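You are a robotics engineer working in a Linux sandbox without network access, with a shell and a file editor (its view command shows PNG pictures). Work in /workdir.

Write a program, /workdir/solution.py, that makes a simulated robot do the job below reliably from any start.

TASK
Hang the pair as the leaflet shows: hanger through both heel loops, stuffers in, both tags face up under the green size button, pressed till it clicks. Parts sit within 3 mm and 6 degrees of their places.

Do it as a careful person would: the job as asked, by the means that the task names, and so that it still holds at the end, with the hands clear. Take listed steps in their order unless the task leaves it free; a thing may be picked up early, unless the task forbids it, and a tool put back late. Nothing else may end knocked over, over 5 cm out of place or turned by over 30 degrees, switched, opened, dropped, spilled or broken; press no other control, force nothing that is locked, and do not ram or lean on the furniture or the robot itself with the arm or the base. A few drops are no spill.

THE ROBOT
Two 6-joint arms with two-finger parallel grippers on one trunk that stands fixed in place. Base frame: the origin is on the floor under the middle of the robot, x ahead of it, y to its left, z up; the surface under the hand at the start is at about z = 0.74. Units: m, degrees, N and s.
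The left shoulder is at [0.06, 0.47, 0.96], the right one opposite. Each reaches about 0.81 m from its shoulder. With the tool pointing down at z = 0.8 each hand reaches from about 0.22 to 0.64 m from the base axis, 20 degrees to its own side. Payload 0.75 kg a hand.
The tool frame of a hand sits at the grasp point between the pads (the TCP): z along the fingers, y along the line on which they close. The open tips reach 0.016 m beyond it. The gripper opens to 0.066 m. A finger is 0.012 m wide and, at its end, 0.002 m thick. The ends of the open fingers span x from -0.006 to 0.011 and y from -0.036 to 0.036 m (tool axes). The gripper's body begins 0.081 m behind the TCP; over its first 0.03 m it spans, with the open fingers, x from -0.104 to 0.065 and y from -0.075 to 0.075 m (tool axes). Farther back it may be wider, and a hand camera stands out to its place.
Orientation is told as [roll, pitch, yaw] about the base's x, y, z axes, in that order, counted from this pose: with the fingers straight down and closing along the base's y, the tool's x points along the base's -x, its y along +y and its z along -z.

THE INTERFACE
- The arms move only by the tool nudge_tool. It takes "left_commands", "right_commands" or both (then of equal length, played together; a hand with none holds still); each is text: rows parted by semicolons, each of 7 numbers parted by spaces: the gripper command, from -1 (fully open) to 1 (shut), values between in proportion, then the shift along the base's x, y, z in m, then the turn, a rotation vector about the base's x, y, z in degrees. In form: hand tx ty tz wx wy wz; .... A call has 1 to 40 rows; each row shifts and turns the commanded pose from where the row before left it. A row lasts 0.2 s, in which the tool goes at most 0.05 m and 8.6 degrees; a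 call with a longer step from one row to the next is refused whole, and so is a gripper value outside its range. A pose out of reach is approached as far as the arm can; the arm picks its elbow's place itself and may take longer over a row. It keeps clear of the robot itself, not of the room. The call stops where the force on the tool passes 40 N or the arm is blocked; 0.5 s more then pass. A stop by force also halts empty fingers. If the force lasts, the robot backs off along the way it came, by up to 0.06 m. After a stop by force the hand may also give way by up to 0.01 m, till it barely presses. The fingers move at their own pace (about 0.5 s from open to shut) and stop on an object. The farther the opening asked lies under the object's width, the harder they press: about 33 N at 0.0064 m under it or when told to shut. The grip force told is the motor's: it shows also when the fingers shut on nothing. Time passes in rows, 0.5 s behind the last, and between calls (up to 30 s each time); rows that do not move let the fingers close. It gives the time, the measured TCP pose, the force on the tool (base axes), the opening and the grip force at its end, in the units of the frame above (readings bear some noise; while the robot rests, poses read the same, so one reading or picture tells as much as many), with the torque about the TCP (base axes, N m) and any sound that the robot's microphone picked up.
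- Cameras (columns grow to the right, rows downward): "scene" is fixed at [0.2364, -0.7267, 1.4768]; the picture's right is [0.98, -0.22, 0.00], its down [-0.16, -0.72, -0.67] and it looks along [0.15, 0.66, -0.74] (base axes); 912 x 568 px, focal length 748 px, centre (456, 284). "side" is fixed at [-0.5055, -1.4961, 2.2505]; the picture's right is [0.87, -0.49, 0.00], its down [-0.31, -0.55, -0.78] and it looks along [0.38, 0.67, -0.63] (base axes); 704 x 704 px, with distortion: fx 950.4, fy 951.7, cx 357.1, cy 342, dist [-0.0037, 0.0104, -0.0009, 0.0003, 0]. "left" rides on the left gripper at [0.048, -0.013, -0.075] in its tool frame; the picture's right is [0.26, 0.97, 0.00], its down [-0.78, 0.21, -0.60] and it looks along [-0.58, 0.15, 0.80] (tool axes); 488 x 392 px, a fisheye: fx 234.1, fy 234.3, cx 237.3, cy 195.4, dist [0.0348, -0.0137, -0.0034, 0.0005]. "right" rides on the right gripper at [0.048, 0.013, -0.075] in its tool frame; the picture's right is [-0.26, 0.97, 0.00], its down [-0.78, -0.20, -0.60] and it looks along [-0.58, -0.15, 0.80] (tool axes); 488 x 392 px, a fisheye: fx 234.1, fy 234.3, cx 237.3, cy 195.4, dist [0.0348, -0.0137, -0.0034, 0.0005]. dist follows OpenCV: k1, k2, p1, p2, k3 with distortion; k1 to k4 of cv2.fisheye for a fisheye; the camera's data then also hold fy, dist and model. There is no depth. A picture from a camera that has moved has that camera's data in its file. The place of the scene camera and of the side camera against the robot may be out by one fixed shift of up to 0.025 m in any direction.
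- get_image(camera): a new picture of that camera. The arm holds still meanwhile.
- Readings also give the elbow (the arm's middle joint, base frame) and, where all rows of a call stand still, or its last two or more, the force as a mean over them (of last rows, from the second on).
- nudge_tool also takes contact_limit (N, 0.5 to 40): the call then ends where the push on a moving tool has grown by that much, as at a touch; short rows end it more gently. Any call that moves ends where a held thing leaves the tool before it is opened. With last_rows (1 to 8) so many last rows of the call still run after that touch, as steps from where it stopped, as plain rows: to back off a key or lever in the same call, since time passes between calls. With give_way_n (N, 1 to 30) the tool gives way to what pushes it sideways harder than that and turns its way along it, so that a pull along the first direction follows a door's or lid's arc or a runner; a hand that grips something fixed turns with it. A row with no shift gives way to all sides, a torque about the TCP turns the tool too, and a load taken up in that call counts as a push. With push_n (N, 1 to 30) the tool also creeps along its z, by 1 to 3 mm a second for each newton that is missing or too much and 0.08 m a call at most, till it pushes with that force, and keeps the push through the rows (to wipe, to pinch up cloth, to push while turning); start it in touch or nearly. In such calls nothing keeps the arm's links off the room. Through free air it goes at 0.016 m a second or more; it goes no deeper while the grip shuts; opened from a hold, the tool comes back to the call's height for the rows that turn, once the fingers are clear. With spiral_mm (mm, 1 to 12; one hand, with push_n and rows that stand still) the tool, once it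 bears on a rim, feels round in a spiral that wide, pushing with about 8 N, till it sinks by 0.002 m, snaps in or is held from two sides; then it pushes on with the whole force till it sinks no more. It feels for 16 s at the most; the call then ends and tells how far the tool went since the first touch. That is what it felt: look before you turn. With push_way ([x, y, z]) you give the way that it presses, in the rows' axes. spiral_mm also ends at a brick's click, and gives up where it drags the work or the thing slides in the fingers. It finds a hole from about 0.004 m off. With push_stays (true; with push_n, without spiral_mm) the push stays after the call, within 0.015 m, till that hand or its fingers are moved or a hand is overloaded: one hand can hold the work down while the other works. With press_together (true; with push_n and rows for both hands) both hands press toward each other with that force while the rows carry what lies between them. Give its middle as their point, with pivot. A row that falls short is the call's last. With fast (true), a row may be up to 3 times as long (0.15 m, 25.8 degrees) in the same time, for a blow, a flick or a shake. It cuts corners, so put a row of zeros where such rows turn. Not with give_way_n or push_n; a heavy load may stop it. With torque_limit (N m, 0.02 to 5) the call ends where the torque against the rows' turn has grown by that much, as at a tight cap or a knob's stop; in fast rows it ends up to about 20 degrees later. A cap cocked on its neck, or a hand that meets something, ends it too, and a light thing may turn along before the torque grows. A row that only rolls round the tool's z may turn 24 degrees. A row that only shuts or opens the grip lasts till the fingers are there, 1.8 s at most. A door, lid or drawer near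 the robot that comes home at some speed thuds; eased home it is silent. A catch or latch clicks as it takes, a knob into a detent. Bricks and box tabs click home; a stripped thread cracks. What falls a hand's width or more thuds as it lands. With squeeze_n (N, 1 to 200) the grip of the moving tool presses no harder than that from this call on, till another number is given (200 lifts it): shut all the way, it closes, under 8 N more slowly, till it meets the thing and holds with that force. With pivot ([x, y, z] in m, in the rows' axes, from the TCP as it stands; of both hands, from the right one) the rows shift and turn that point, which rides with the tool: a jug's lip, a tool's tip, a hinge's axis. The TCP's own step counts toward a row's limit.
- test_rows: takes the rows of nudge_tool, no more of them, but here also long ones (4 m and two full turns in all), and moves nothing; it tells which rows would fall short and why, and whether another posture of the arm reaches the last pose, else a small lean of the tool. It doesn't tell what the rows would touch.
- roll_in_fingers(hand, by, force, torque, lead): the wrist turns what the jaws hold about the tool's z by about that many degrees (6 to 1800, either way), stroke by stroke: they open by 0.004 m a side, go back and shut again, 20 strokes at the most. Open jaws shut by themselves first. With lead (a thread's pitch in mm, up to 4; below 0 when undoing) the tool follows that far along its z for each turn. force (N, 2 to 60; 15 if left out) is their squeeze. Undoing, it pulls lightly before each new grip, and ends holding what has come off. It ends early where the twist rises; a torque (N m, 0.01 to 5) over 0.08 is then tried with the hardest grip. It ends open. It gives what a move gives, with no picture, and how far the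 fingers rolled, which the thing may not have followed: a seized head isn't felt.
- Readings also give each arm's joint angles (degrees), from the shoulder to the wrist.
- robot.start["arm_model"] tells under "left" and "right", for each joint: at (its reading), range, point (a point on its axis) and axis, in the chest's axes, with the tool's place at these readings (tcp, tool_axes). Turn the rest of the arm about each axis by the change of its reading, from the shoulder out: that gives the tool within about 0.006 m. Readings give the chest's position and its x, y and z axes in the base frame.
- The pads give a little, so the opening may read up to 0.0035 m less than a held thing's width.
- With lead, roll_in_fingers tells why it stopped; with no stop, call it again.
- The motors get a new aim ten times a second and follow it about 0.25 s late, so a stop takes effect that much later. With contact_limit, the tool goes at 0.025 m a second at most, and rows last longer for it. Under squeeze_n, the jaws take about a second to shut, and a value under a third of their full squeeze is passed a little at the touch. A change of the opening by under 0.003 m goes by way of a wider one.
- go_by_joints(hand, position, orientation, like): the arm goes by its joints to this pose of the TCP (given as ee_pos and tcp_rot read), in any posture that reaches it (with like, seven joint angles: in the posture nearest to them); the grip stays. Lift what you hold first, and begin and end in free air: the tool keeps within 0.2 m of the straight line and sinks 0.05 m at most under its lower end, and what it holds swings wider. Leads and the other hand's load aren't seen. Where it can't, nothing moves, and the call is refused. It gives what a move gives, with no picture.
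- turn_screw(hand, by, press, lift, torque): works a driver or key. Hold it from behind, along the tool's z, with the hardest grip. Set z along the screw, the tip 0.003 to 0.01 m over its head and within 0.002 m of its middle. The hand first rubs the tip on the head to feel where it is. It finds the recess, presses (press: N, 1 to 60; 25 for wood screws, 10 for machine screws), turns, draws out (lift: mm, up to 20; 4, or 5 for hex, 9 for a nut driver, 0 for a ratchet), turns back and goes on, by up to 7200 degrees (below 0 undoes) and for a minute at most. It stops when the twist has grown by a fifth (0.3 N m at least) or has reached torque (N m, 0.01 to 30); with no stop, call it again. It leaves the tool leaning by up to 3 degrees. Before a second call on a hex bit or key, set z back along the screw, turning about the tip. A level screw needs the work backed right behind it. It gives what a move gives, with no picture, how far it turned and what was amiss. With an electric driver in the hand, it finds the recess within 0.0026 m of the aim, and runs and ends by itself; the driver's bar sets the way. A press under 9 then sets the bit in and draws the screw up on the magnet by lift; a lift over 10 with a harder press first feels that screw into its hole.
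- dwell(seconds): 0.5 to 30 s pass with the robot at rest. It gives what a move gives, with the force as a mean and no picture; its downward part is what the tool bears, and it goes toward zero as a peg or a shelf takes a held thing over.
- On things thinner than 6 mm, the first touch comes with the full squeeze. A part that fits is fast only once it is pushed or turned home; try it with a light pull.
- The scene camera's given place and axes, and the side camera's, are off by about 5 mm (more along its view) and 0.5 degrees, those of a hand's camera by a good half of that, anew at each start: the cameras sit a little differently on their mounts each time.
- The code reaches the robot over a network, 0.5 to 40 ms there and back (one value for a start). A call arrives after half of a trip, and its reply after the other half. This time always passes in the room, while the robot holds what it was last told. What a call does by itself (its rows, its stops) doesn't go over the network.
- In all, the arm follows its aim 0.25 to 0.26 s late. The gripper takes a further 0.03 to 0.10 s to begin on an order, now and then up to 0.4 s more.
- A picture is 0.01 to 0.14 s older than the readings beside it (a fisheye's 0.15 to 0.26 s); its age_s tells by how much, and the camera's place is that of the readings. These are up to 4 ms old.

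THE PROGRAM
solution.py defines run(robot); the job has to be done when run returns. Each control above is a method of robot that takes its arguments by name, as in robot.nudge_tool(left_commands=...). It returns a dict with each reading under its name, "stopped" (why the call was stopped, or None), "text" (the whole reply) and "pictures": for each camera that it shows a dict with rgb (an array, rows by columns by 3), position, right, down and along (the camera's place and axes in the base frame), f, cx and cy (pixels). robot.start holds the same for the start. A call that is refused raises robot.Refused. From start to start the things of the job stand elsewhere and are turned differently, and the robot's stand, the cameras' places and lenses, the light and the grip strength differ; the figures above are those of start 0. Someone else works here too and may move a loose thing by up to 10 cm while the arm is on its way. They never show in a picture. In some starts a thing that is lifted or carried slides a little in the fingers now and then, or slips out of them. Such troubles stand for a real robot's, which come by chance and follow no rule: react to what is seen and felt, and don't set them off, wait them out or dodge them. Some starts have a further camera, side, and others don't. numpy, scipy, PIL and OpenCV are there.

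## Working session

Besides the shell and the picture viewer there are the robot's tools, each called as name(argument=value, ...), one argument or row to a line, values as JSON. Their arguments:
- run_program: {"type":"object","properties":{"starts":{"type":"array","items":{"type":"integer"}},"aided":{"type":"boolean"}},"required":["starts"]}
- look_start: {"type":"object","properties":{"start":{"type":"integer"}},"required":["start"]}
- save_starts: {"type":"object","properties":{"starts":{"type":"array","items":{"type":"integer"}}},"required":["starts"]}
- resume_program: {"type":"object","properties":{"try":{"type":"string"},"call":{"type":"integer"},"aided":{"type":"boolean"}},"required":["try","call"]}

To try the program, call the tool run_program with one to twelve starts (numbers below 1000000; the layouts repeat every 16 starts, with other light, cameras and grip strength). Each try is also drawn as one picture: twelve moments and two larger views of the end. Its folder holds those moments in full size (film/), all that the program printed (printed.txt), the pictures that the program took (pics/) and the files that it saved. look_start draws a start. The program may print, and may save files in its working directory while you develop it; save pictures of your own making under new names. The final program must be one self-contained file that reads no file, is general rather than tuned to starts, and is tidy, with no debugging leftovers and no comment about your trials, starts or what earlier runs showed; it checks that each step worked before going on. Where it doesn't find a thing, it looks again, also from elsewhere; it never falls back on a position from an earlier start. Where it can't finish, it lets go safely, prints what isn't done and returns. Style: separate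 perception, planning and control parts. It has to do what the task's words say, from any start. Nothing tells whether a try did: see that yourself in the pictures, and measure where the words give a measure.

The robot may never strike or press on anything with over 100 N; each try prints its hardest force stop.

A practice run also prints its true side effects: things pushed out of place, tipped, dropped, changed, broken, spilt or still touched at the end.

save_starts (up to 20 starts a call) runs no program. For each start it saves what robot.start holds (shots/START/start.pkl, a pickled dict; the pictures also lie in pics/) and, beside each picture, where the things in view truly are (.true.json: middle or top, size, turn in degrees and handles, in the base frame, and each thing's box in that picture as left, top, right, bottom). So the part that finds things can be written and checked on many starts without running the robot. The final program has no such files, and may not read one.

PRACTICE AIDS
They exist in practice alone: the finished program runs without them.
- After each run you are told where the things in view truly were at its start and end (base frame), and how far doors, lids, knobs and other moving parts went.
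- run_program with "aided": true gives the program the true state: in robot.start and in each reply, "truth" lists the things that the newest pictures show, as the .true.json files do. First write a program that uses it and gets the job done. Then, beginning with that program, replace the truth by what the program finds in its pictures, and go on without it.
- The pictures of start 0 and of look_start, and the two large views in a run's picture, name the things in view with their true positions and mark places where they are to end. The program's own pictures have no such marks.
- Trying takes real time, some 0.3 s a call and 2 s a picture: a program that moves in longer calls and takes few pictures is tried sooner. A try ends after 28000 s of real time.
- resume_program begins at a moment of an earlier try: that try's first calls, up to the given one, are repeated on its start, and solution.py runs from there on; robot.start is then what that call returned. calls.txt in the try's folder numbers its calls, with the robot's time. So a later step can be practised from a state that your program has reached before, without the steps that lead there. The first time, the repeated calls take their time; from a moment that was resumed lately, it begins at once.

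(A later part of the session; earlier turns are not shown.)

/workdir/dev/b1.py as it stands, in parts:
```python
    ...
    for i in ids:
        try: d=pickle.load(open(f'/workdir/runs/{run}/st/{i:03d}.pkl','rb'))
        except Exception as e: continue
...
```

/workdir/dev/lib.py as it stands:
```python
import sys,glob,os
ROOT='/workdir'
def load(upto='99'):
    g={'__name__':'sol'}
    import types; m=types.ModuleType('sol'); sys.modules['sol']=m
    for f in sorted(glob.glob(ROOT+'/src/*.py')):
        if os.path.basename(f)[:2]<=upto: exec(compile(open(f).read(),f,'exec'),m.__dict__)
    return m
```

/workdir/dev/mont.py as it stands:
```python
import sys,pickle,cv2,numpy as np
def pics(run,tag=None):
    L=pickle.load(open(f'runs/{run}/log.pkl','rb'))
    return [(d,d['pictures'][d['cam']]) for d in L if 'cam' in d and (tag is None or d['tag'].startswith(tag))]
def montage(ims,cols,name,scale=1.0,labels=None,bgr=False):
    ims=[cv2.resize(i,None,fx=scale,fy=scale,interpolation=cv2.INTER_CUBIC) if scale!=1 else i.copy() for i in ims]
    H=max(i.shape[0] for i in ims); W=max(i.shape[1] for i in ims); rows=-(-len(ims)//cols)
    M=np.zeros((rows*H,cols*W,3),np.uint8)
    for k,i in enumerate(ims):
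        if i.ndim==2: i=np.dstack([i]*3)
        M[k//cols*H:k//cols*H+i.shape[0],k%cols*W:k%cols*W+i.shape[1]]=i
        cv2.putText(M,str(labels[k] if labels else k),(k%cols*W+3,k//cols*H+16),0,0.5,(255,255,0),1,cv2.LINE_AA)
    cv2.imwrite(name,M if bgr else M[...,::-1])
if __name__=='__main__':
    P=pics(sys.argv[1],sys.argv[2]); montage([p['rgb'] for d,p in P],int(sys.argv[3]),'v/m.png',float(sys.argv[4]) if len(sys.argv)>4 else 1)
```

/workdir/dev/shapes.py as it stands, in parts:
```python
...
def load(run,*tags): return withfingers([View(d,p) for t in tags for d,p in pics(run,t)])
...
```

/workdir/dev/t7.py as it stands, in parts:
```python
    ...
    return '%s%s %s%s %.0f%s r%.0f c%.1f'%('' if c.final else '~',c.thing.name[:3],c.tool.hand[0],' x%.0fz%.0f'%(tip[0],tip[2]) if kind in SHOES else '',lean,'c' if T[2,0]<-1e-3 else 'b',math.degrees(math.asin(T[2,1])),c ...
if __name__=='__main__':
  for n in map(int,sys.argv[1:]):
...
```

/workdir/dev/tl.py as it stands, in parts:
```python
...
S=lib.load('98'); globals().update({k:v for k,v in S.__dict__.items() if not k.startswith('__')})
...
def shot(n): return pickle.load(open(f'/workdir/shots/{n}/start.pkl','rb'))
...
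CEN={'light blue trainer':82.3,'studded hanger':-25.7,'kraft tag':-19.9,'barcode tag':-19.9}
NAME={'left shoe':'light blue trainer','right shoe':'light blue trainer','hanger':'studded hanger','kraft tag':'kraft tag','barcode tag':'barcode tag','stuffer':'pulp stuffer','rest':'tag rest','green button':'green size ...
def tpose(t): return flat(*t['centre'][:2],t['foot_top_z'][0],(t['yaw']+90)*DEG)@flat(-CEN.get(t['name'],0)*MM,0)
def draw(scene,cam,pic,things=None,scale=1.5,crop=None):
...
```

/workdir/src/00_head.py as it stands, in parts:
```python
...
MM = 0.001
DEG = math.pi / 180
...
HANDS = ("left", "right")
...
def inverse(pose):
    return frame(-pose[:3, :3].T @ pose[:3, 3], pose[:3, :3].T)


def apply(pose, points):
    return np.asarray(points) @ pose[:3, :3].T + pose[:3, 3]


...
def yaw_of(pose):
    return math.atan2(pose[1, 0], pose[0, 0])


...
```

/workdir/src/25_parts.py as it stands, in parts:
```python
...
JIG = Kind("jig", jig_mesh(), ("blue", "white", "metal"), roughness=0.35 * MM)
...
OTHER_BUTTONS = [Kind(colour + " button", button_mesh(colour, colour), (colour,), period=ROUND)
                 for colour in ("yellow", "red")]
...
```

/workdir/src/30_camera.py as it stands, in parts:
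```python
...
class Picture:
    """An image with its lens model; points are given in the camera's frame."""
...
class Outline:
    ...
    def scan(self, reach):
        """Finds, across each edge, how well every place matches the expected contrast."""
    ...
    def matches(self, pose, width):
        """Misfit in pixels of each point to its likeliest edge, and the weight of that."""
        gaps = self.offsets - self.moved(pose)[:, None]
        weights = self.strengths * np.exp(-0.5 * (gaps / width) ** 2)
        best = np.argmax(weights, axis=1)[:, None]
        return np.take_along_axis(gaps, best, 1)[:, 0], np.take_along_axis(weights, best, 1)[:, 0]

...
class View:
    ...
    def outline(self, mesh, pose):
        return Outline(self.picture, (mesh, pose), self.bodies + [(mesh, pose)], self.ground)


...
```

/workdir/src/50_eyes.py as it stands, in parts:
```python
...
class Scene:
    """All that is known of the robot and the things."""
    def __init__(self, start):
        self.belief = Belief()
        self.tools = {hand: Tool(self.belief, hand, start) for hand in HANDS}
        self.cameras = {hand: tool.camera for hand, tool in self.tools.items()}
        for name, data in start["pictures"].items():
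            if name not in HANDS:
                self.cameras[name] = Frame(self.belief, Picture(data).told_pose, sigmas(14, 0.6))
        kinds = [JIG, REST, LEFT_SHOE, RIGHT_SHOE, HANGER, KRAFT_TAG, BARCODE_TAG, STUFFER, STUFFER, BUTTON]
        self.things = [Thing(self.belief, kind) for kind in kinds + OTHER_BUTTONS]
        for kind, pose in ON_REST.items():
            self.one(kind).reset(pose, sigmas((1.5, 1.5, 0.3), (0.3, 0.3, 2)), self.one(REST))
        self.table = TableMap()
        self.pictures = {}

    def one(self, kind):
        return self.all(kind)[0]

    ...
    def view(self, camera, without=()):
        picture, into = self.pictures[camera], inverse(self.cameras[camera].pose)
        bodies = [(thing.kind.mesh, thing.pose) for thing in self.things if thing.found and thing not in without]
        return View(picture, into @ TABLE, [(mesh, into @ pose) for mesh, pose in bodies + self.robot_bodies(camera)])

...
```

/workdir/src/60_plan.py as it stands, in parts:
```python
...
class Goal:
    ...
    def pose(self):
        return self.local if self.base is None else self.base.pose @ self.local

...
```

```bash
cd /workdir; cat > dev/cmp.py <<'E'
from tl import *
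def restore(run,i,when='after'):
    d=pickle.load(open(f'/workdir/runs/{run}/st/{i:03d}.pkl','rb')); st=d[when]
    n=int(run.split('start')[1].split('_')[0])
    base=shot(n%16); base=dict(base); P=dict(base['pictures'])
    if 'side' in st['cams'] and 'side' not in P: P['side']=P['scene']
    base['pictures']={c:P[c] for c in ['left','right']+[c for c in st['cams'] if c not in HANDS]}
    sc=Scene(base); K={k.name:k for k in [v for v in S.__dict__.values() if isinstance(v,Kind)]+OTHER_BUTTONS}
    fr=sc.belief.frames
    for f,x in zip(fr,st['frames']):
        for k,v in x.items():
            if k=='parent': f.parent=None if v is None else fr[v]
            elif k=='kind':
                if v: f.kind=K[v]
            else: setattr(f,k,v)
    sc.belief.covariance=st['cov'].copy()
    for k in ('bare','strange'):
        a=getattr(sc.table,k); setattr(sc.table,k,np.unpackbits(st[k])[:a.size].reshape(a.shape).astype(bool))
    data=dict(d['data']); data['rgb']=cv2.imdecode(data['rgb'],1); pic=Picture(data); sc.pictures[d['camera']]=pic
    return sc,d,pic
def overlay(sc,cam,scale=2,things=None):
    pic=sc.pictures[cam]; im=cv2.resize(pic.rgb,None,fx=scale,fy=scale,interpolation=cv2.INTER_CUBIC)
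    for t in things or sc.things:
        if not t.found: continue
        v=sc.view(cam,[t]); P=inverse(sc.cameras[cam].pose)@t.pose
        try: o=v.outline(t.kind.mesh,P)
        except Exception as e: continue
        if not len(o): continue
        o.scan(4); r,wt=o.matches(P,1.3)
        for p,w in zip((o.pixels+.5)*scale-.5,wt): cv2.circle(im,(int(p[0]*16),int(p[1]*16)),16,(255,255,0) if w>0.3 else (255,0,0),-1,cv2.LINE_AA,4)
    return im
if __name__=='__main__':
    run=sys.argv[1]
    if sys.argv[2]=='v':
        ims=[]
        for i in sys.argv[3:]:
            raw=i.endswith('r'); sc,d,pic=restore(run,int(i.rstrip('r')))
            s=2 if d['camera'] in HANDS else 1.07 if d['camera']=='scene' else 1.1
            im=cv2.resize(pic.rgb,None,fx=s,fy=s,interpolation=cv2.INTER_CUBIC) if raw else overlay(sc,d['camera'],s)
            c=np.zeros((784,976,3),np.uint8); c[:im.shape[0],:im.shape[1]]=im[:784,:976]; cv2.putText(c,i,(5,25),0,.9,(255,255,255),2); ims.append(c)
        if len(ims)>1 and len(ims)%2: ims.append(0*ims[0])
        im=ims[0] if len(ims)==1 else np.vstack([np.hstack(ims[k:k+2]) for k in range(0,len(ims),2)])
        cv2.imwrite('/workdir/v/o.png',im[...,::-1]); sys.exit()
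    for i in sys.argv[2:]:
        sc,d,pic=restore(run,int(i)); T=d['truth']
        if isinstance(T,dict): T=T['things']
        print('pic',i,d['camera'],'jig',np.round(sc.one(JIG).pose[:3,3]/MM,1),'%.1f'%(yaw_of(sc.one(JIG).pose)/DEG))
        for t in sc.things:
            c=[x for x in T or [] if x['name']==NAME.get(t.name)]
            if not c: continue
            m=apply(t.pose,[CEN.get(NAME[t.name],0)*MM,0,0]); x=min(c,key=lambda x:np.linalg.norm(np.array(x['centre'][:2])-m[:2]))
            if np.linalg.norm(np.array(x['centre'][:2])-m[:2])<.12: print('  %-12s est'%t.name,np.round(m/MM,1),'%.1f'%(yaw_of(t.pose)/DEG),'true',np.round(np.array(x['centre'][:2])/MM),x['foot_top_z'][0],x['yaw']+90)
E
cd dev; python cmp.py 016_start0 13 14 50 75; python cmp.py 016_start1 66
```

```text
pic 13 left jig [336.8 -51.2 740. ] -0.0
  rest         est [302.6 249.4 740. ] -7.4 true [298. 251.] 0.74 -7.0
  right shoe   est [473.8  86.  740.3] 90.7 true [470.  87.] 0.74 91.0
  left shoe    est [ 362.8 -362.6  740. ] 103.1 true [ 358. -362.] 0.74 103.0
  hanger       est [310.7 -51.9 809.9] 0.6 true [306. -51.] 0.809 1.0
  kraft tag    est [298.3 214.5 761.8] -7.6 true [294. 216.] 0.762 -7.0
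  barcode tag  est [289.7 150.3 761.8] -7.7 true [285. 152.] 0.762 -7.0
  stuffer      est [ 255.3 -249.6  740. ] 150.9 true [ 251. -248.] 0.74 -26.0
  stuffer      est [ 358.9 -176.1  740.1] 16.3 true [ 355. -174.] 0.74 198.0
  green button est [205.4 332.9 740. ] -0.3 true [201. 334.] 0.74 -13.0
  yellow button est [424.4 218.5 740. ] -0.5 true [420. 220.] 0.74 0.0
  red button   est [464.5 277.5 740. ] -0.3 true [460. 280.] 0.74 0.0
pic 14 scene jig [336.7 -51.3 740. ] -0.1
  rest         est [302.6 249.3 740. ] -7.4 true [298. 251.] 0.74 -7.0
  right shoe   est [473.8  85.9 740.3] 90.7 true [470.  87.] 0.74 91.0
  left shoe    est [ 362.7 -362.7  740. ] 103.1 true [ 358. -362.] 0.74 103.0
  hanger       est [310.7 -51.9 809.9] 0.6 true [306. -51.] 0.809 1.0
  kraft tag    est [298.3 214.4 761.8] -7.6 true [294. 216.] 0.762 -7.0
  barcode tag  est [289.7 150.2 761.8] -7.7 true [285. 152.] 0.762 -7.0
  stuffer      est [ 255.2 -249.6  740. ] 151.1 true [ 251. -248.] 0.74 -26.0
  stuffer      est [ 358.9 -176.1  740.1] 16.4 true [ 355. -174.] 0.74 198.0
  green button est [205.4 332.9 740. ] -0.3 true [201. 334.] 0.74 -13.0
  yellow button est [424.3 218.4 740. ] -0.5 true [420. 220.] 0.74 0.0
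  red button   est [464.5 277.5 740. ] -0.4 true [460. 280.] 0.74 0.0
pic 50 right jig [336.3 -52.2 739.9] -0.0
  rest         est [302.5 248.9 740. ] -7.4 true [298. 251.] 0.74 -7.0
  right shoe   est [ 465.1 -269.2  740.5] -40.0 true [ 461. -266.] 0.74 -40.0
  left shoe    est [437.5  -9.2 740.2] 0.6 true [433.  -6.] 0.74 1.0
  hanger       est [310.4 -53.  809.7] 0.9 true [306. -51.] 0.809 2.0
  kraft tag    est [298.2 214.1 761.8] -7.6 true [294. 216.] 0.762 -7.0
  barcode tag  est [289.6 149.9 762. ] -7.7 true [285. 152.] 0.762 -7.0
  stuffer      est [ 254.8 -250.3  740. ] 151.5 true [ 251. -248.] 0.74 -26.0
  stuffer      est [ 358.  -177.   740.3] 17.7 true [ 355. -174.] 0.74 198.0
  green button est [205.3 332.4 740. ] -0.4 true [201. 334.] 0.74 -13.0
  yellow button est [424.  217.5 740. ] -0.5 true [420. 220.] 0.74 0.0
pic 75 scene jig [336.7 -52.7 739.9] -0.1
  rest         est [302.5 248.  740. ] -7.3 true [298. 251.] 0.74 -7.0
  right shoe   est [436.7 -95.5 740.2] 0.4 true [433. -93.] 0.74 1.0
  left shoe    est [438.3  -9.6 739.9] 0.8 true [433.  -6.] 0.74 1.0
  hanger       est [310.8 -53.3 809.5] 1.2 true [306. -51.] 0.809 2.0
  kraft tag    est [298.3 213.1 761.8] -7.5 true [294. 216.] 0.762 -7.0
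  barcode tag  est [289.7 148.9 761.8] -7.6 true [285. 152.] 0.762 -7.0
  stuffer      est [ 331.5 -179.6  740.1] 137.9 true [ 328. -177.] 0.74 139.0
  stuffer      est [ 255.1 -250.8  740. ] 150.7 true [ 251. -248.] 0.74 -26.0
  yellow button est [424.3 217.  740. ] -0.5 true [420. 220.] 0.74 0.0
  red button   est [464.4 276.  740. ] -0.4 true [460. 280.] 0.74 0.0
pic 66 right jig [381.8 -51.8 740. ] -0.1
  rest         est [372.6 229.9 740. ] 8.9 true [372. 231.] 0.74 9.0
  right shoe   est [482.1 -96.1 740.5] 0.5 true [482. -95.] 0.74 1.0
  left shoe    est [482.8  -8.7 739.8] 0.2 true [483.  -6.] 0.74 1.0
  hanger       est [356.  -52.1 809.5] 1.6 true [356. -51.] 0.809 2.0
  kraft tag    est [378.1 194.8 762.3] 9.1 true [377. 196.] 0.762 9.0
  barcode tag  est [388.2 130.7 762. ] 9.0 true [388. 132.] 0.762 9.0
  stuffer      est [451.1  -8.8 764. ] -179.7 true [450.  -7.] 0.762 181.0
  stuffer      est [ 260.  -170.6  740. ] 117.8 true [ 261. -169.] 0.74 117.0
  green button est [263.1 268.1 740. ] 0.2 true [263. 268.] 0.74 253.0
  yellow button est [470.8 218.4 740. ] -0.2 true [470. 220.] 0.74 0.0
  red button   est [511.  278.6 740. ] -0.3 true [510. 280.] 0.74 0.0
```

```bash
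cd /workdir/dev; for r in 016_start0 016_start1 016_start8; do python cmp.py $r 6 9 10 11 12 13 14 15 16 17 18 19 20 2>/dev/null| grep -E "hanger|rest|pic" | paste - - - | cut -c1-210 | sed 's/  */ /g'; done
```

```text
pic 6 left jig [337.8 -51.5 740. ] -0.1	 rest est [304.1 249.2 740. ] -7.4 true [298. 251.] 0.74 -7.0	 hanger est [304. 314.9 762. ] -7.5 true [297. 316.] 0.761 -7.0
pic 9 left jig [337.2 -51.4 739.9] -0.1	 rest est [303.2 249.4 740. ] -7.4 true [298. 251.] 0.74 -7.0	 hanger est [313.6 -50.6 849.3] 0.1 true [309. -49.] 0.848 1.0
pic 10 left jig [337.1 -51.3 740. ] -0.1	 rest est [303.2 249.4 740. ] -7.4 true [298. 251.] 0.74 -7.0	 hanger est [311.6 -51.4 824.9] -0.1 true [306. -50.] 0.824 0.0
pic 11 left jig [337. -51.2 740. ] -0.0	 rest est [302.9 249.5 740. ] -7.4 true [298. 251.] 0.74 -7.0	 hanger est [311. -50.7 817.2] 0.1 true [306. -50.] 0.816 1.0
pic 12 left jig [337. -51.1 740.1] -0.0	 rest est [302.8 249.5 740. ] -7.4 true [298. 251.] 0.74 -7.0	 hanger est [310.8 -51.8 810.3] 0.1 true [306. -51.] 0.809 1.0
pic 13 left jig [336.8 -51.2 740. ] -0.0	 rest est [302.6 249.4 740. ] -7.4 true [298. 251.] 0.74 -7.0	 hanger est [310.7 -51.9 809.9] 0.6 true [306. -51.] 0.809 1.0
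pic 14 scene jig [336.7 -51.3 740. ] -0.1	 rest est [302.6 249.3 740. ] -7.4 true [298. 251.] 0.74 -7.0	 hanger est [310.7 -51.9 809.9] 0.6 true [306. -51.] 0.809 1.0
pic 15 right jig [335.5 -52.2 740. ] -0.1	 rest est [293.1 184.5 740. ] -7.3 true [298. 251.] 0.74 -7.0	 hanger est [309.5 -52.8 809.9] 0.6 true [306. -51.] 0.809 1.0
pic 16 scene jig [335.3 -52.3 740. ] -0.2	 rest est [292.9 184.3 740. ] -7.2 true [298. 251.] 0.74 -7.0	 hanger est [309.3 -52.9 809.9] 0.6 true [306. -51.] 0.809 1.0
pic 17 right jig [335.3 -52.4 740. ] -0.1	 rest est [301.4 248.5 740. ] -7.3 true [298. 251.] 0.74 -7.0	 hanger est [309.3 -53. 809.9] 0.6 true [306. -51.] 0.809 1.0
pic 18 scene jig [335.2 -52.5 740. ] -0.2	 rest est [301.3 248.5 740. ] -7.3 true [298. 251.] 0.74 -7.0	 hanger est [309.2 -53.1 809.9] 0.6 true [306. -51.] 0.809 1.0
pic 19 right jig [335.2 -52.4 740. ] -0.1	 rest est [301.3 248.7 740. ] -7.4 true [298. 251.] 0.74 -7.0	 hanger est [309.2 -53. 809.8] 0.6 true [306. -51.] 0.809 1.0
pic 20 right jig [335.2 -52.5 740. ] -0.1	 rest est [301.4 248.7 740. ] -7.4 true [298. 251.] 0.74 -7.0	 hanger est [309.1 -53. 809.8] 0.6 true [306. -51.] 0.809 1.0
pic 6 left jig [383. -53.1 740. ] 0.2	 rest est [372.8 228.5 740. ] 9.2 true [372. 231.] 0.74 9.0	 hanger est [354. 290.9 762. ] 9.2 true [352. 294.] 0.761 9.0
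pic 9 left jig [382.6 -52.5 740. ] 0.2	 rest est [372.3 229.3 740. ] 9.2 true [372. 231.] 0.74 9.0	 hanger est [353.4 293.2 786.2] 9.1 true [352. 296.] 0.785 9.0
pic 10 left jig [382.7 -51.5 740. ] 0.1	 rest est [372.9 230.4 740. ] 9.1 true [372. 231.] 0.74 9.0	 hanger est [362. -49.3 846.7] -0.0 true [360. -48.] 0.844 0.0
pic 11 left jig [382.9 -51.6 740. ] 0.1	 rest est [373.3 230.3 740. ] 9.1 true [372. 231.] 0.74 9.0	 hanger est [357.1 -51.3 822.2] 0.3 true [355. -50.] 0.821 0.0
pic 12 left jig [382.9 -51.6 740. ] 0.1	 rest est [373.3 230.3 740. ] 9.1 true [372. 231.] 0.74 9.0	 hanger est [358.2 -51. 823.2] 0.2 true [356. -49.] 0.821 0.0
pic 13 left jig [382.9 -51.5 740. ] 0.0	 rest est [373.3 230.4 740. ] 9.1 true [372. 231.] 0.74 9.0	 hanger est [357.8 -49.7 823.5] -0.2 true [356. -48.] 0.822 0.0
pic 14 left jig [382.9 -51.5 740. ] 0.0	 rest est [373.3 230.4 740. ] 9.1 true [372. 231.] 0.74 9.0	 hanger est [357. -49.9 823.9] -0.1 true [355. -48.] 0.822 0.0
pic 15 left jig [382.9 -51.4 740. ] 0.1	 rest est [373.2 230.5 740. ] 9.1 true [372. 231.] 0.74 9.0	 hanger est [357.3 -50.8 815.9] -2.2 true [356. -49.] 0.814 -2.0
pic 16 left jig [382.9 -51.4 740. ] 0.1	 rest est [373.3 230.5 740. ] 9.1 true [372. 231.] 0.74 9.0	 hanger est [357.6 -50.6 815.2] -0.2 true [356. -49.] 0.814 -1.0
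pic 17 left jig [382.9 -51.4 740. ] 0.1	 rest est [373.2 230.4 740. ] 9.1 true [372. 231.] 0.74 9.0	 hanger est [357.1 -50.9 810. ] -0.3 true [356. -50.] 0.809 -1.0
pic 18 left jig [383. -51.4 740. ] 0.0	 rest est [372.9 230.5 740. ] 9.1 true [372. 231.] 0.74 9.0	 hanger est [357.3 -51.1 810. ] -0.7 true [356. -50.] 0.809 -1.0
pic 19 scene jig [383. -51.4 740. ] 0.0	 rest est [373. 230.5 740. ] 9.1 true [372. 231.] 0.74 9.0	 hanger est [357.3 -51.2 809.9] -0.7 true [356. -50.] 0.809 -1.0
pic 20 right jig [383.1 -51. 740. ] 0.0	 rest est [373.1 230.9 740. ] 9.1 true [372. 231.] 0.74 9.0	 hanger est [357.4 -50.8 809.9] -0.7 true [356. -50.] 0.809 -1.0
pic 6 left jig [332.1 -47.3 739.8] 0.3	 rest est [340.8 309.8 740.1] 1.7 true [341. 305.] 0.74 2.0	 hanger est [330.1 374.3 762. ] 1.6 true [330. 369.] 0.761 2.0
pic 9 left jig [331.9 -47. 739.8] 0.3	 rest est [340.6 309.8 740.1] 1.7 true [341. 305.] 0.74 2.0	 hanger est [329.7 374.4 761.9] 1.6 true [330. 369.] 0.761 2.0
pic 10 left jig [331.8 -46.9 739.8] 0.3	 rest est [340.5 309.8 740.1] 1.7 true [341. 305.] 0.74 2.0	 hanger est [329.7 374.5 761.9] 1.6 true [330. 369.] 0.761 2.0
pic 11 left jig [331.7 -46.8 739.8] 0.3	 rest est [340.4 309.9 740.1] 1.7 true [341. 305.] 0.74 2.0	 hanger est [329.4 376.1 762. ] -0.2 true [330. 371.] 0.761 0.0
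pic 12 left jig [331.6 -46.7 739.8] 0.3	 rest est [340.2 309.7 740.2] 1.7 true [341. 305.] 0.74 2.0	 hanger est [329.2 378.7 785.7] -0.2 true [330. 374.] 0.785 0.0
pic 13 left jig [331.5 -48.1 739.9] 0.2	 rest est [340.1 308.3 740.2] 1.7 true [341. 305.] 0.74 2.0	 hanger est [303.4 -46.9 843.9] 0.4 true [304. -49.] 0.844 0.0
pic 14 left jig [331.1 -48.3 739.8] 0.2	 rest est [339.6 308.2 740.2] 1.7 true [341. 305.] 0.74 2.0	 hanger est [305.5 -46.6 823.2] 0.1 true [306. -49.] 0.821 0.0
pic 15 left jig [330.6 -48.1 739.8] 0.2	 rest est [339.1 308.4 740.2] 1.7 true [341. 305.] 0.74 2.0	 hanger est [305. -47.2 823.8] 0.1 true [306. -49.] 0.823 0.0
pic 16 left jig [330.6 -48.2 739.8] 0.2	 rest est [338.9 308.3 740.2] 1.7 true [341. 305.] 0.74 2.0	 hanger est [304.6 -46.2 811.2] -2.6 true [306. -48.] 0.81 -3.0
pic 17 left jig [330.5 -48.1 739.8] 0.2	 rest est [338.9 308.4 740.2] 1.8 true [341. 305.] 0.74 2.0	 hanger est [304.4 -46.7 813.6] -1.8 true [306. -48.] 0.81 -2.0
```

```bash
cd /workdir/dev; python cmp.py 016_start1 $(seq 24 48) 2>/dev/null| grep -E "hanger|shoe|pic" | tr '\n' ' ' | sed 's/pic/\npic/g; s/  */ /g; s/jig \[[^]]*\] *-\?[0-9.]*//g' | cut -c1-230
```

```text
pic 24 right  right shoe est [ 401.6 -260.9 740. ] -74.0 true [ 401. -258.] 0.74 -74.0 left shoe est [ 434.7 -475.3 763.9] -3.3 true [ 434. -473.] 0.763 -3.0 hanger est [357.4 -50.9 809.9] -0.7 true [356. -50.] 0.809 -1.0 
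pic 25 right  right shoe est [ 401.3 -261.7 740. ] -74.0 true [ 401. -258.] 0.74 -74.0 left shoe est [483.1 26. 766.7] -0.3 true [482. 29.] 0.765 0.0 hanger est [356.7 -51.9 809.7] 0.1 true [356. -51.] 0.809 2.0 
pic 26 right  right shoe est [ 401.3 -261.6 740. ] -74.0 true [ 401. -258.] 0.74 -74.0 left shoe est [483. 21.2 740.4] 0.4 true [481. 23.] 0.74 1.0 hanger est [356.8 -51.9 809.7] 0.4 true [356. -51.] 0.809 2.0 
pic 27 right  right shoe est [ 401.4 -261.6 740. ] -74.0 true [ 401. -258.] 0.74 -74.0 left shoe est [483.1 6.6 741.7] -0.0 true [481. 9.] 0.741 0.0 hanger est [356.9 -52. 809.7] 0.5 true [356. -51.] 0.809 2.0 
pic 28 right  right shoe est [ 401.4 -261.6 740. ] -74.0 true [ 401. -258.] 0.74 -74.0 left shoe est [482.6 5.7 741.7] -0.1 true [481. 8.] 0.741 0.0 hanger est [356.9 -52.1 809.7] 0.6 true [356. -51.] 0.809 2.0 
pic 29 right  right shoe est [ 401.4 -261.6 740. ] -74.0 true [ 401. -258.] 0.74 -74.0 left shoe est [482.6 -9.4 741.3] -0.2 true [481. -6.] 0.74 1.0 hanger est [356.8 -51.8 809.9] 0.8 true [356. -51.] 0.809 3.0 
pic 30 right  right shoe est [ 401.4 -261.6 740. ] -74.0 true [ 401. -258.] 0.74 -74.0 left shoe est [484.4 -9.2 740.1] -0.1 true [483. -6.] 0.74 0.0 hanger est [356.8 -51.7 810. ] 0.8 true [356. -51.] 0.809 2.0 
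pic 31 right  right shoe est [ 401. -261.5 740. ] -74.0 true [ 401. -258.] 0.74 -74.0 left shoe est [484. -8.9 739.7] -0.2 true [483. -6.] 0.74 0.0 hanger est [356.9 -51.9 810.1] 1.0 true [356. -51.] 0.809 2.0 
pic 32 scene  right shoe est [ 401.1 -261.3 740. ] -74.0 true [ 401. -258.] 0.74 -74.0 left shoe est [484.2 -8.7 739.9] 0.1 true [483. -6.] 0.74 0.0 hanger est [356.9 -52. 810. ] 1.1 true [356. -51.] 0.809 2.0 
pic 33 right  right shoe est [ 400.8 -260.8 740.1] -74.3 true [ 401. -258.] 0.74 -74.0 left shoe est [484.1 -8.8 740. ] 0.1 true [483. -6.] 0.74 0.0 hanger est [357. -52.2 809.8] 1.2 true [356. -51.] 0.809 2.0 
pic 34 right  right shoe est [ 400.6 -260.7 740.1] -74.3 true [ 401. -258.] 0.74 -74.0 left shoe est [483.8 -8.9 739.8] 0.2 true [483. -6.] 0.74 0.0 hanger est [356.8 -52.2 809.8] 1.2 true [356. -51.] 0.809 2.0 
pic 35 right  right shoe est [ 400.7 -260.8 740.1] -74.4 true [ 401. -258.] 0.74 -74.0 left shoe est [483.7 -8.7 739.7] 0.2 true [483. -6.] 0.74 0.0 hanger est [356.9 -52.2 809.7] 1.3 true [356. -51.] 0.809 2.0 
pic 36 right  right shoe est [ 400.8 -260.4 740.2] -74.7 true [ 401. -258.] 0.74 -74.0 left shoe est [483.6 -8.6 739.5] 0.3 true [483. -6.] 0.74 0.0 hanger est [356.9 -52.2 809.7] 1.3 true [356. -51.] 0.809 2.0 
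pic 37 right  right shoe est [ 401.2 -260.6 763.4] -74.8 true [ 401. -258.] 0.763 -74.0 left shoe est [483.5 -8.5 739.5] 0.3 true [483. -6.] 0.74 0.0 hanger est [356.8 -52.2 809.6] 1.3 true [356. -51.] 0.809 2.0 
pic 38 right  right shoe est [ 482.8 -130.3 768.4] 0.2 true [ 482. -128.] 0.767 1.0 left shoe est [483.5 -8.6 739.5] 0.3 true [483. -6.] 0.74 0.0 hanger est [356.8 -52.3 809.6] 1.3 true [356. -51.] 0.809 2.0 
pic 39 right  right shoe est [ 483.2 -125.6 742. ] -0.1 true [ 483. -122.] 0.741 1.0 left shoe est [483.5 -8.5 739.5] 0.2 true [483. -6.] 0.74 0.0 hanger est [356.9 -52.2 809.6] 1.4 true [356. -51.] 0.809 2.0 
pic 40 right  right shoe est [ 483.6 -124.9 741.9] -0.1 true [ 483. -122.] 0.741 1.0 left shoe est [483.6 -8.5 739.4] 0.2 true [483. -6.] 0.74 0.0 hanger est [356.9 -52.2 809.6] 1.4 true [356. -51.] 0.809 2.0 
pic 41 right  right shoe est [ 483.1 -109.9 741.9] -0.0 true [ 482. -108.] 0.741 1.0 left shoe est [483.5 -8.6 739.4] 0.2 true [483. -6.] 0.74 0.0 hanger est [356.9 -52.3 809.6] 1.4 true [356. -51.] 0.809 2.0 
pic 42 right  right shoe est [ 483.8 -109. 742.6] -0.0 true [ 483. -107.] 0.742 1.0 left shoe est [483.5 -8.6 739.3] 0.2 true [483. -6.] 0.74 0.0 hanger est [356.9 -52.3 809.6] 1.5 true [356. -51.] 0.809 2.0 
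pic 43 right  right shoe est [484.7 -95.5 742.5] 0.0 true [483. -93.] 0.741 1.0 left shoe est [483.4 -8.7 739.3] 0.2 true [483. -6.] 0.74 0.0 hanger est [356.8 -52.4 809.6] 1.5 true [356. -51.] 0.809 3.0 
pic 44 right  right shoe est [483.5 -95.9 742.3] 0.1 true [482. -93.] 0.741 1.0 left shoe est [483.4 -8.6 739.2] 0.3 true [483. -6.] 0.74 0.0 hanger est [356.8 -52.3 809.5] 1.5 true [356. -50.] 0.809 2.0 
pic 45 right  right shoe est [483.7 -95.8 741.5] -0.1 true [482. -93.] 0.74 1.0 left shoe est [483.4 -8.7 739.2] 0.3 true [483. -6.] 0.74 0.0 hanger est [356.8 -52.4 809.5] 1.5 true [356. -51.] 0.809 2.0 
pic 46 right  right shoe est [483.5 -95.8 741. ] -0.1 true [482. -93.] 0.74 1.0 left shoe est [483.4 -8.7 739.2] 0.3 true [483. -6.] 0.74 0.0 hanger est [356.8 -52.3 809.5] 1.5 true [356. -51.] 0.809 2.0 
pic 47 right  right shoe est [482.7 -95.8 740.4] 0.3 true [482. -95.] 0.74 1.0 left shoe est [483.4 -8.7 739.2] 0.3 true [483. -6.] 0.74 0.0 hanger est [356.7 -52.4 809.5] 1.5 true [356. -51.] 0.809 2.0 
pic 48 scene  right shoe est [482.9 -95.8 740.5] 0.4 true [482. -95.] 0.74 1.0 left shoe est [483.4 -8.7 739.3] 0.3 true [483. -6.] 0.74 0.0 hanger est [356.7 -52.4 809.5] 1.6 true [356. -51.] 0.809 2.0 
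```

```bash
cd /workdir/dev; cat t7.py; cat t5.py; ls /tmp/scene*.pkl | wc -l; cat ../src/45_detect.py
```

```text
from t8 import *
def desc(c):
    kind=c.thing.kind; T=c.grasp.pose; lean=math.degrees(math.acos(-T[2,2])); tip=apply(T,FINGERTIP)/MM
    return '%s%s %s%s %.0f%s r%.0f c%.1f'%('' if c.final else '~',c.thing.name[:3],c.tool.hand[0],' x%.0fz%.0f'%(tip[0],tip[2]) if kind in SHOES else '',lean,'c' if T[2,0]<-1e-3 else 'b',math.degrees(math.asin(T[2,1])),c.cost)
if __name__=='__main__':
  for n in map(int,sys.argv[1:]):
    sc=prep(n); t0=time.process_time(); steps=leaflet_steps(); P=Planner(sc,steps); out='%d'%n
    for b in OTHER_BUTTONS:
        r=Obstacles(P.zones(steps)).room(apply(sc.one(b).pose,b.hull))
        if r<.02: out+=' !!%s %.0f'%(b.name,r/MM)
    for st in steps:
        for k in range(6):
            c=P.next_carry(st)
            if c is None: out+=' | NONE '+st.kind.name; th=P.candidates(st)[0]; g=st.goal(sc); th.reset(g.local,sigmas(1,1),g.base); st.thing=th; break
            out+=' | '+desc(c); c.thing.reset(c.goal.local,sigmas(1,1),c.goal.base)
            if c.final: st.thing=c.thing; break
    print(out,'%.1fs'%(time.process_time()-t0),flush=True)
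from tl import *
ims=[]
def side_of(t,T):
    P=tpose(t)
    for s in T:
        if s['name']=='shoe strap' and np.linalg.norm(np.array(s['centre'][:2])-t['centre'][:2])<.02: return LEFT_SHOE if apply(inverse(P),s['pivot'])[1]<0 else RIGHT_SHOE
def build(n,verbose=False):
    d=shot(n); sc=Scene(d); cams=['scene','side','left','right']
    for cam in cams: sc.pictures[cam]=Picture(d['pictures'][cam])
    for h in HANDS: sc.sight_fingers(h,sc.pictures[h])
    for th in sc.things:
        if th.parent is None: sc.discover(th,cams)
    for cam in cams: sc.map_table(cam)
    return sc,cams
if __name__=='__main__':
  for n in map(int,sys.argv[1:]):
    t0=time.process_time(); sc,cams=build(n); T=truth(n); out='%d %.1fs'%(n,time.process_time()-t0)
    for th in sc.things[1:]:
        if not th.found: out+=' %s LOST'%th.name; continue
        c=[t for t in T if t['name']==NAME[th.name]]
        if not c: out+=' ?'; continue
        t=min(c,key=lambda t:np.linalg.norm(tpose(t)[:3,3]-th.pose[:3,3])); e=twist_between(tpose(t),th.pose)
        out+=' %s %.0f/%.0f'%(th.name[:3],np.linalg.norm(e[:3])/MM,abs(wrap(yaw_of(th.pose)-yaw_of(tpose(t)),th.kind.period))/DEG)
        if th.kind in SHOES:
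            ev=[]
            for cam in cams:
                v=sc.view(cam,sc.pictures[cam],[th]); g=inverse(sc.cameras[cam].pose)@th.pose; sp=np.diag(sigmas((1.5,1.5,.5),(.5,.5,1.5))**2)
                a,b=[EdgeFit(v,k.mesh,g,sp,k.roughness).search().refine() for k in SHOES]
                ev.append((a.score-b.score)*a.count)
            k=side_of(t,T); out+=' [%s]'%(' '.join('%.0f'%(x*(1 if k is LEFT_SHOE else -1)) for x in ev) if k else '?')
    print(out,'jig',sc.one(JIG).found,sc.one(JIG).pose[:2,3]/MM,'%.0f'%(yaw_of(sc.one(JIG).pose)/DEG),flush=True)
    H=sc.table.heights(); im=np.zeros(H.shape+(3,),np.uint8); im[sc.table.support()]=(0,70,0); im[sc.table.bare]=(40,140,40); im[H>TABLE_Z]=(255,0,0); im[...,1]+=np.uint8((H-TABLE_Z)*600)*(H>TABLE_Z)*0
    for th in sc.things:
        if th.found: im[SEARCH_GRID.index(apply(th.pose,th.kind.skin))]=(255,255,255)
    ims.append(im[::-1,::-1].copy())
    pickle.dump(sc,open(f'/tmp/scene{n}.pkl','wb'))
  montage(ims,4,'v/m%d.png'%(int(sys.argv[1])>7),1.1)
16
# ======================================================================================
# Perception: finding things by their colours
# ======================================================================================

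class Grid:
    """Square cells over the part of the table that the arms reach."""

    LOW, HIGH = np.array([0.1, -0.8]), np.array([0.9, 0.8])

    def __init__(self, cell):
        self.cell = cell
        self.shape = tuple(np.round((self.HIGH - self.LOW) / cell).astype(int))

    def centres(self, z):
        return level(self.LOW + (np.argwhere(np.ones(self.shape)) + 0.5) * self.cell, z)

    def index(self, points):
        cells = np.clip(((points[..., :2] - self.LOW) / self.cell).astype(int), 0, np.array(self.shape) - 1)
        return cells[..., 0], cells[..., 1]


SEARCH_GRID = Grid(4 * MM)


def label_materials(view, camera):
    """The likeliest material of each pixel, with the colours taken relative to the table's;
    'unknown' where a body of the view covers it."""
    picture = view.picture
    rows, columns = np.mgrid[1:picture.height:3, 1:picture.width:3]
    pixels = np.c_[columns.ravel(), rows.ravel()]
    rays = picture.rays(pixels)
    depth, material = cast(rays, view.bodies, view.ground)
    covered = (material != MATERIAL["table"]) | ~picture.shows(pixels, 0)
    hits = apply(camera, rays * depth[:, None])
    ahead = ~covered & (np.abs(hits[:, 0] - 0.5) < 0.3) & (np.abs(hits[:, 1]) < 0.6)
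    table = PALETTE_FEATURES[MATERIAL["table"]]
    sample = np.vstack([picture.features[rows, columns].reshape(-1, 3)[ahead], table])
    greenest = sample[sample[:, 1] <= np.percentile(sample[:, 1], 35)]
    shade = np.float32([0.55, 1, 1])
    features = (picture.features - np.median(greenest, axis=0) + table).reshape(-1, 3) * shade
    palette = PALETTE_FEATURES[:MATERIAL["unknown"]] * shade
    closeness = features @ palette.T - 0.5 * np.sum(palette ** 2, axis=1)
    labels = np.uint8(np.argmax(closeness, axis=1).reshape(picture.height, picture.width))
    covered = cv2.resize(np.float32(covered.reshape(rows.shape)), labels.shape[::-1])
    labels[covered > 0] = MATERIAL["unknown"]
    return labels


def seen_from_above(picture, camera, labels, z):
    """The labels of a picture laid on the level plane at that height."""
    points = apply(inverse(camera), SEARCH_GRID.centres(z))
    pixels = picture.project(points)
    shown = picture.shows(pixels) & (points[:, 2] > 0.03)
    laid = np.full(len(points), MATERIAL["unknown"], np.uint8)
    laid[shown] = labels[tuple(np.int32(pixels[shown, ::-1] + 0.5).T)]
    return laid.reshape(SEARCH_GRID.shape)


def colour_spots(picture, camera, labels, kind, most):
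    """Places on the table where a patch of the kind's colours and size stands out."""
    size = np.ptp(kind.mesh.vertices, axis=0)
    z = TABLE_Z + 0.6 * size[2]
    laid = seen_from_above(picture, camera, labels, z)
    mask = np.float32(np.isin(laid, [MATERIAL[colour] for colour in kind.colours]))
    blur = 0.4 * math.sqrt(size[0] * size[1]) / SEARCH_GRID.cell
    response = cv2.GaussianBlur(mask, (0, 0), blur) - cv2.GaussianBlur(mask, (0, 0), 2.5 * blur)
    peaks = (response == cv2.dilate(response, np.ones((int(3 * blur) | 1,) * 2))) & (response > 0.08)
    spots = SEARCH_GRID.centres(TABLE_Z)[peaks.ravel()]
    spots = spots[np.argsort(-response[peaks])]
    return spots[(spots[:, 0] > DECK_EDGE - 0.02) & (spots[:, 0] < 0.8)][:most]


def fit_at_spot(view, camera, kind, mesh, spot):
    """The best fit of a mesh standing on the table near a spot, turned any way; None if hidden."""
    turns = math.ceil(kind.period * mesh.radius / max(0.025, 0.2 * mesh.radius))
    sigma = sigmas((5 + 0.15 * mesh.radius / MM,) * 2 + (1,), (0.5, 0.5, 0.5 * kind.period / turns / DEG))
    spread = spread_about(frame(mesh.centre), sigma) + 1e-12 * np.eye(6)
    fits = []
    for yaw in np.arange(turns) * kind.period / turns:
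        guess = inverse(camera) @ flat(*spot, yaw) @ flat(*-mesh.centre[:2])
        fits.append(EdgeFit(view, mesh, guess, spread, kind.roughness).search())
    fits.sort(key=lambda fit: -fit.score)
    return max((fit.refine() for fit in fits[:4]), key=lambda fit: fit.merit)


class TableMap:
    """Which cells of the table have been seen bare, and which always behind something strange."""

    TALLEST = 0.3

    def __init__(self):
        self.bare = np.zeros(SEARCH_GRID.shape, bool)
        self.strange = np.zeros(SEARCH_GRID.shape, bool)

    def add(self, picture, camera, labels):
        laid = seen_from_above(picture, camera, labels, TABLE_Z)
        bare = np.isin(laid, [MATERIAL[name] for name in ("table", "green", "lit green")])
        self.bare |= cv2.erode(np.uint8(bare), np.ones((3, 3))) > 0
        self.strange |= ~bare & (laid != MATERIAL["unknown"])

    def support(self):
        """The cells that belong to the table's top."""
        _, patches, stats, _ = cv2.connectedComponentsWithStats(np.uint8(self.bare))
        cells = np.argwhere(patches == 1 + np.argmax(stats[1:, cv2.CC_STAT_AREA]))
        return cv2.fillConvexPoly(np.zeros(self.bare.shape, np.uint8), cv2.convexHull(cells[:, ::-1]), 1) > 0

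    def heights(self):
        """A cautious height for whatever else stands on the table or behind it."""
        beyond_edge = np.maximum.accumulate(self.support(), axis=0)
        blocked = cv2.morphologyEx(np.uint8(self.strange & ~self.bare & beyond_edge), cv2.MORPH_OPEN, np.ones((5, 5)))
        _, patches, stats, _ = cv2.connectedComponentsWithStats(blocked)
        tall = np.minimum(self.TALLEST, 2 * SEARCH_GRID.cell * np.sqrt(stats[:, cv2.CC_STAT_AREA]))
        return TABLE_Z + np.where(patches > 0, tall[patches], 0)
```

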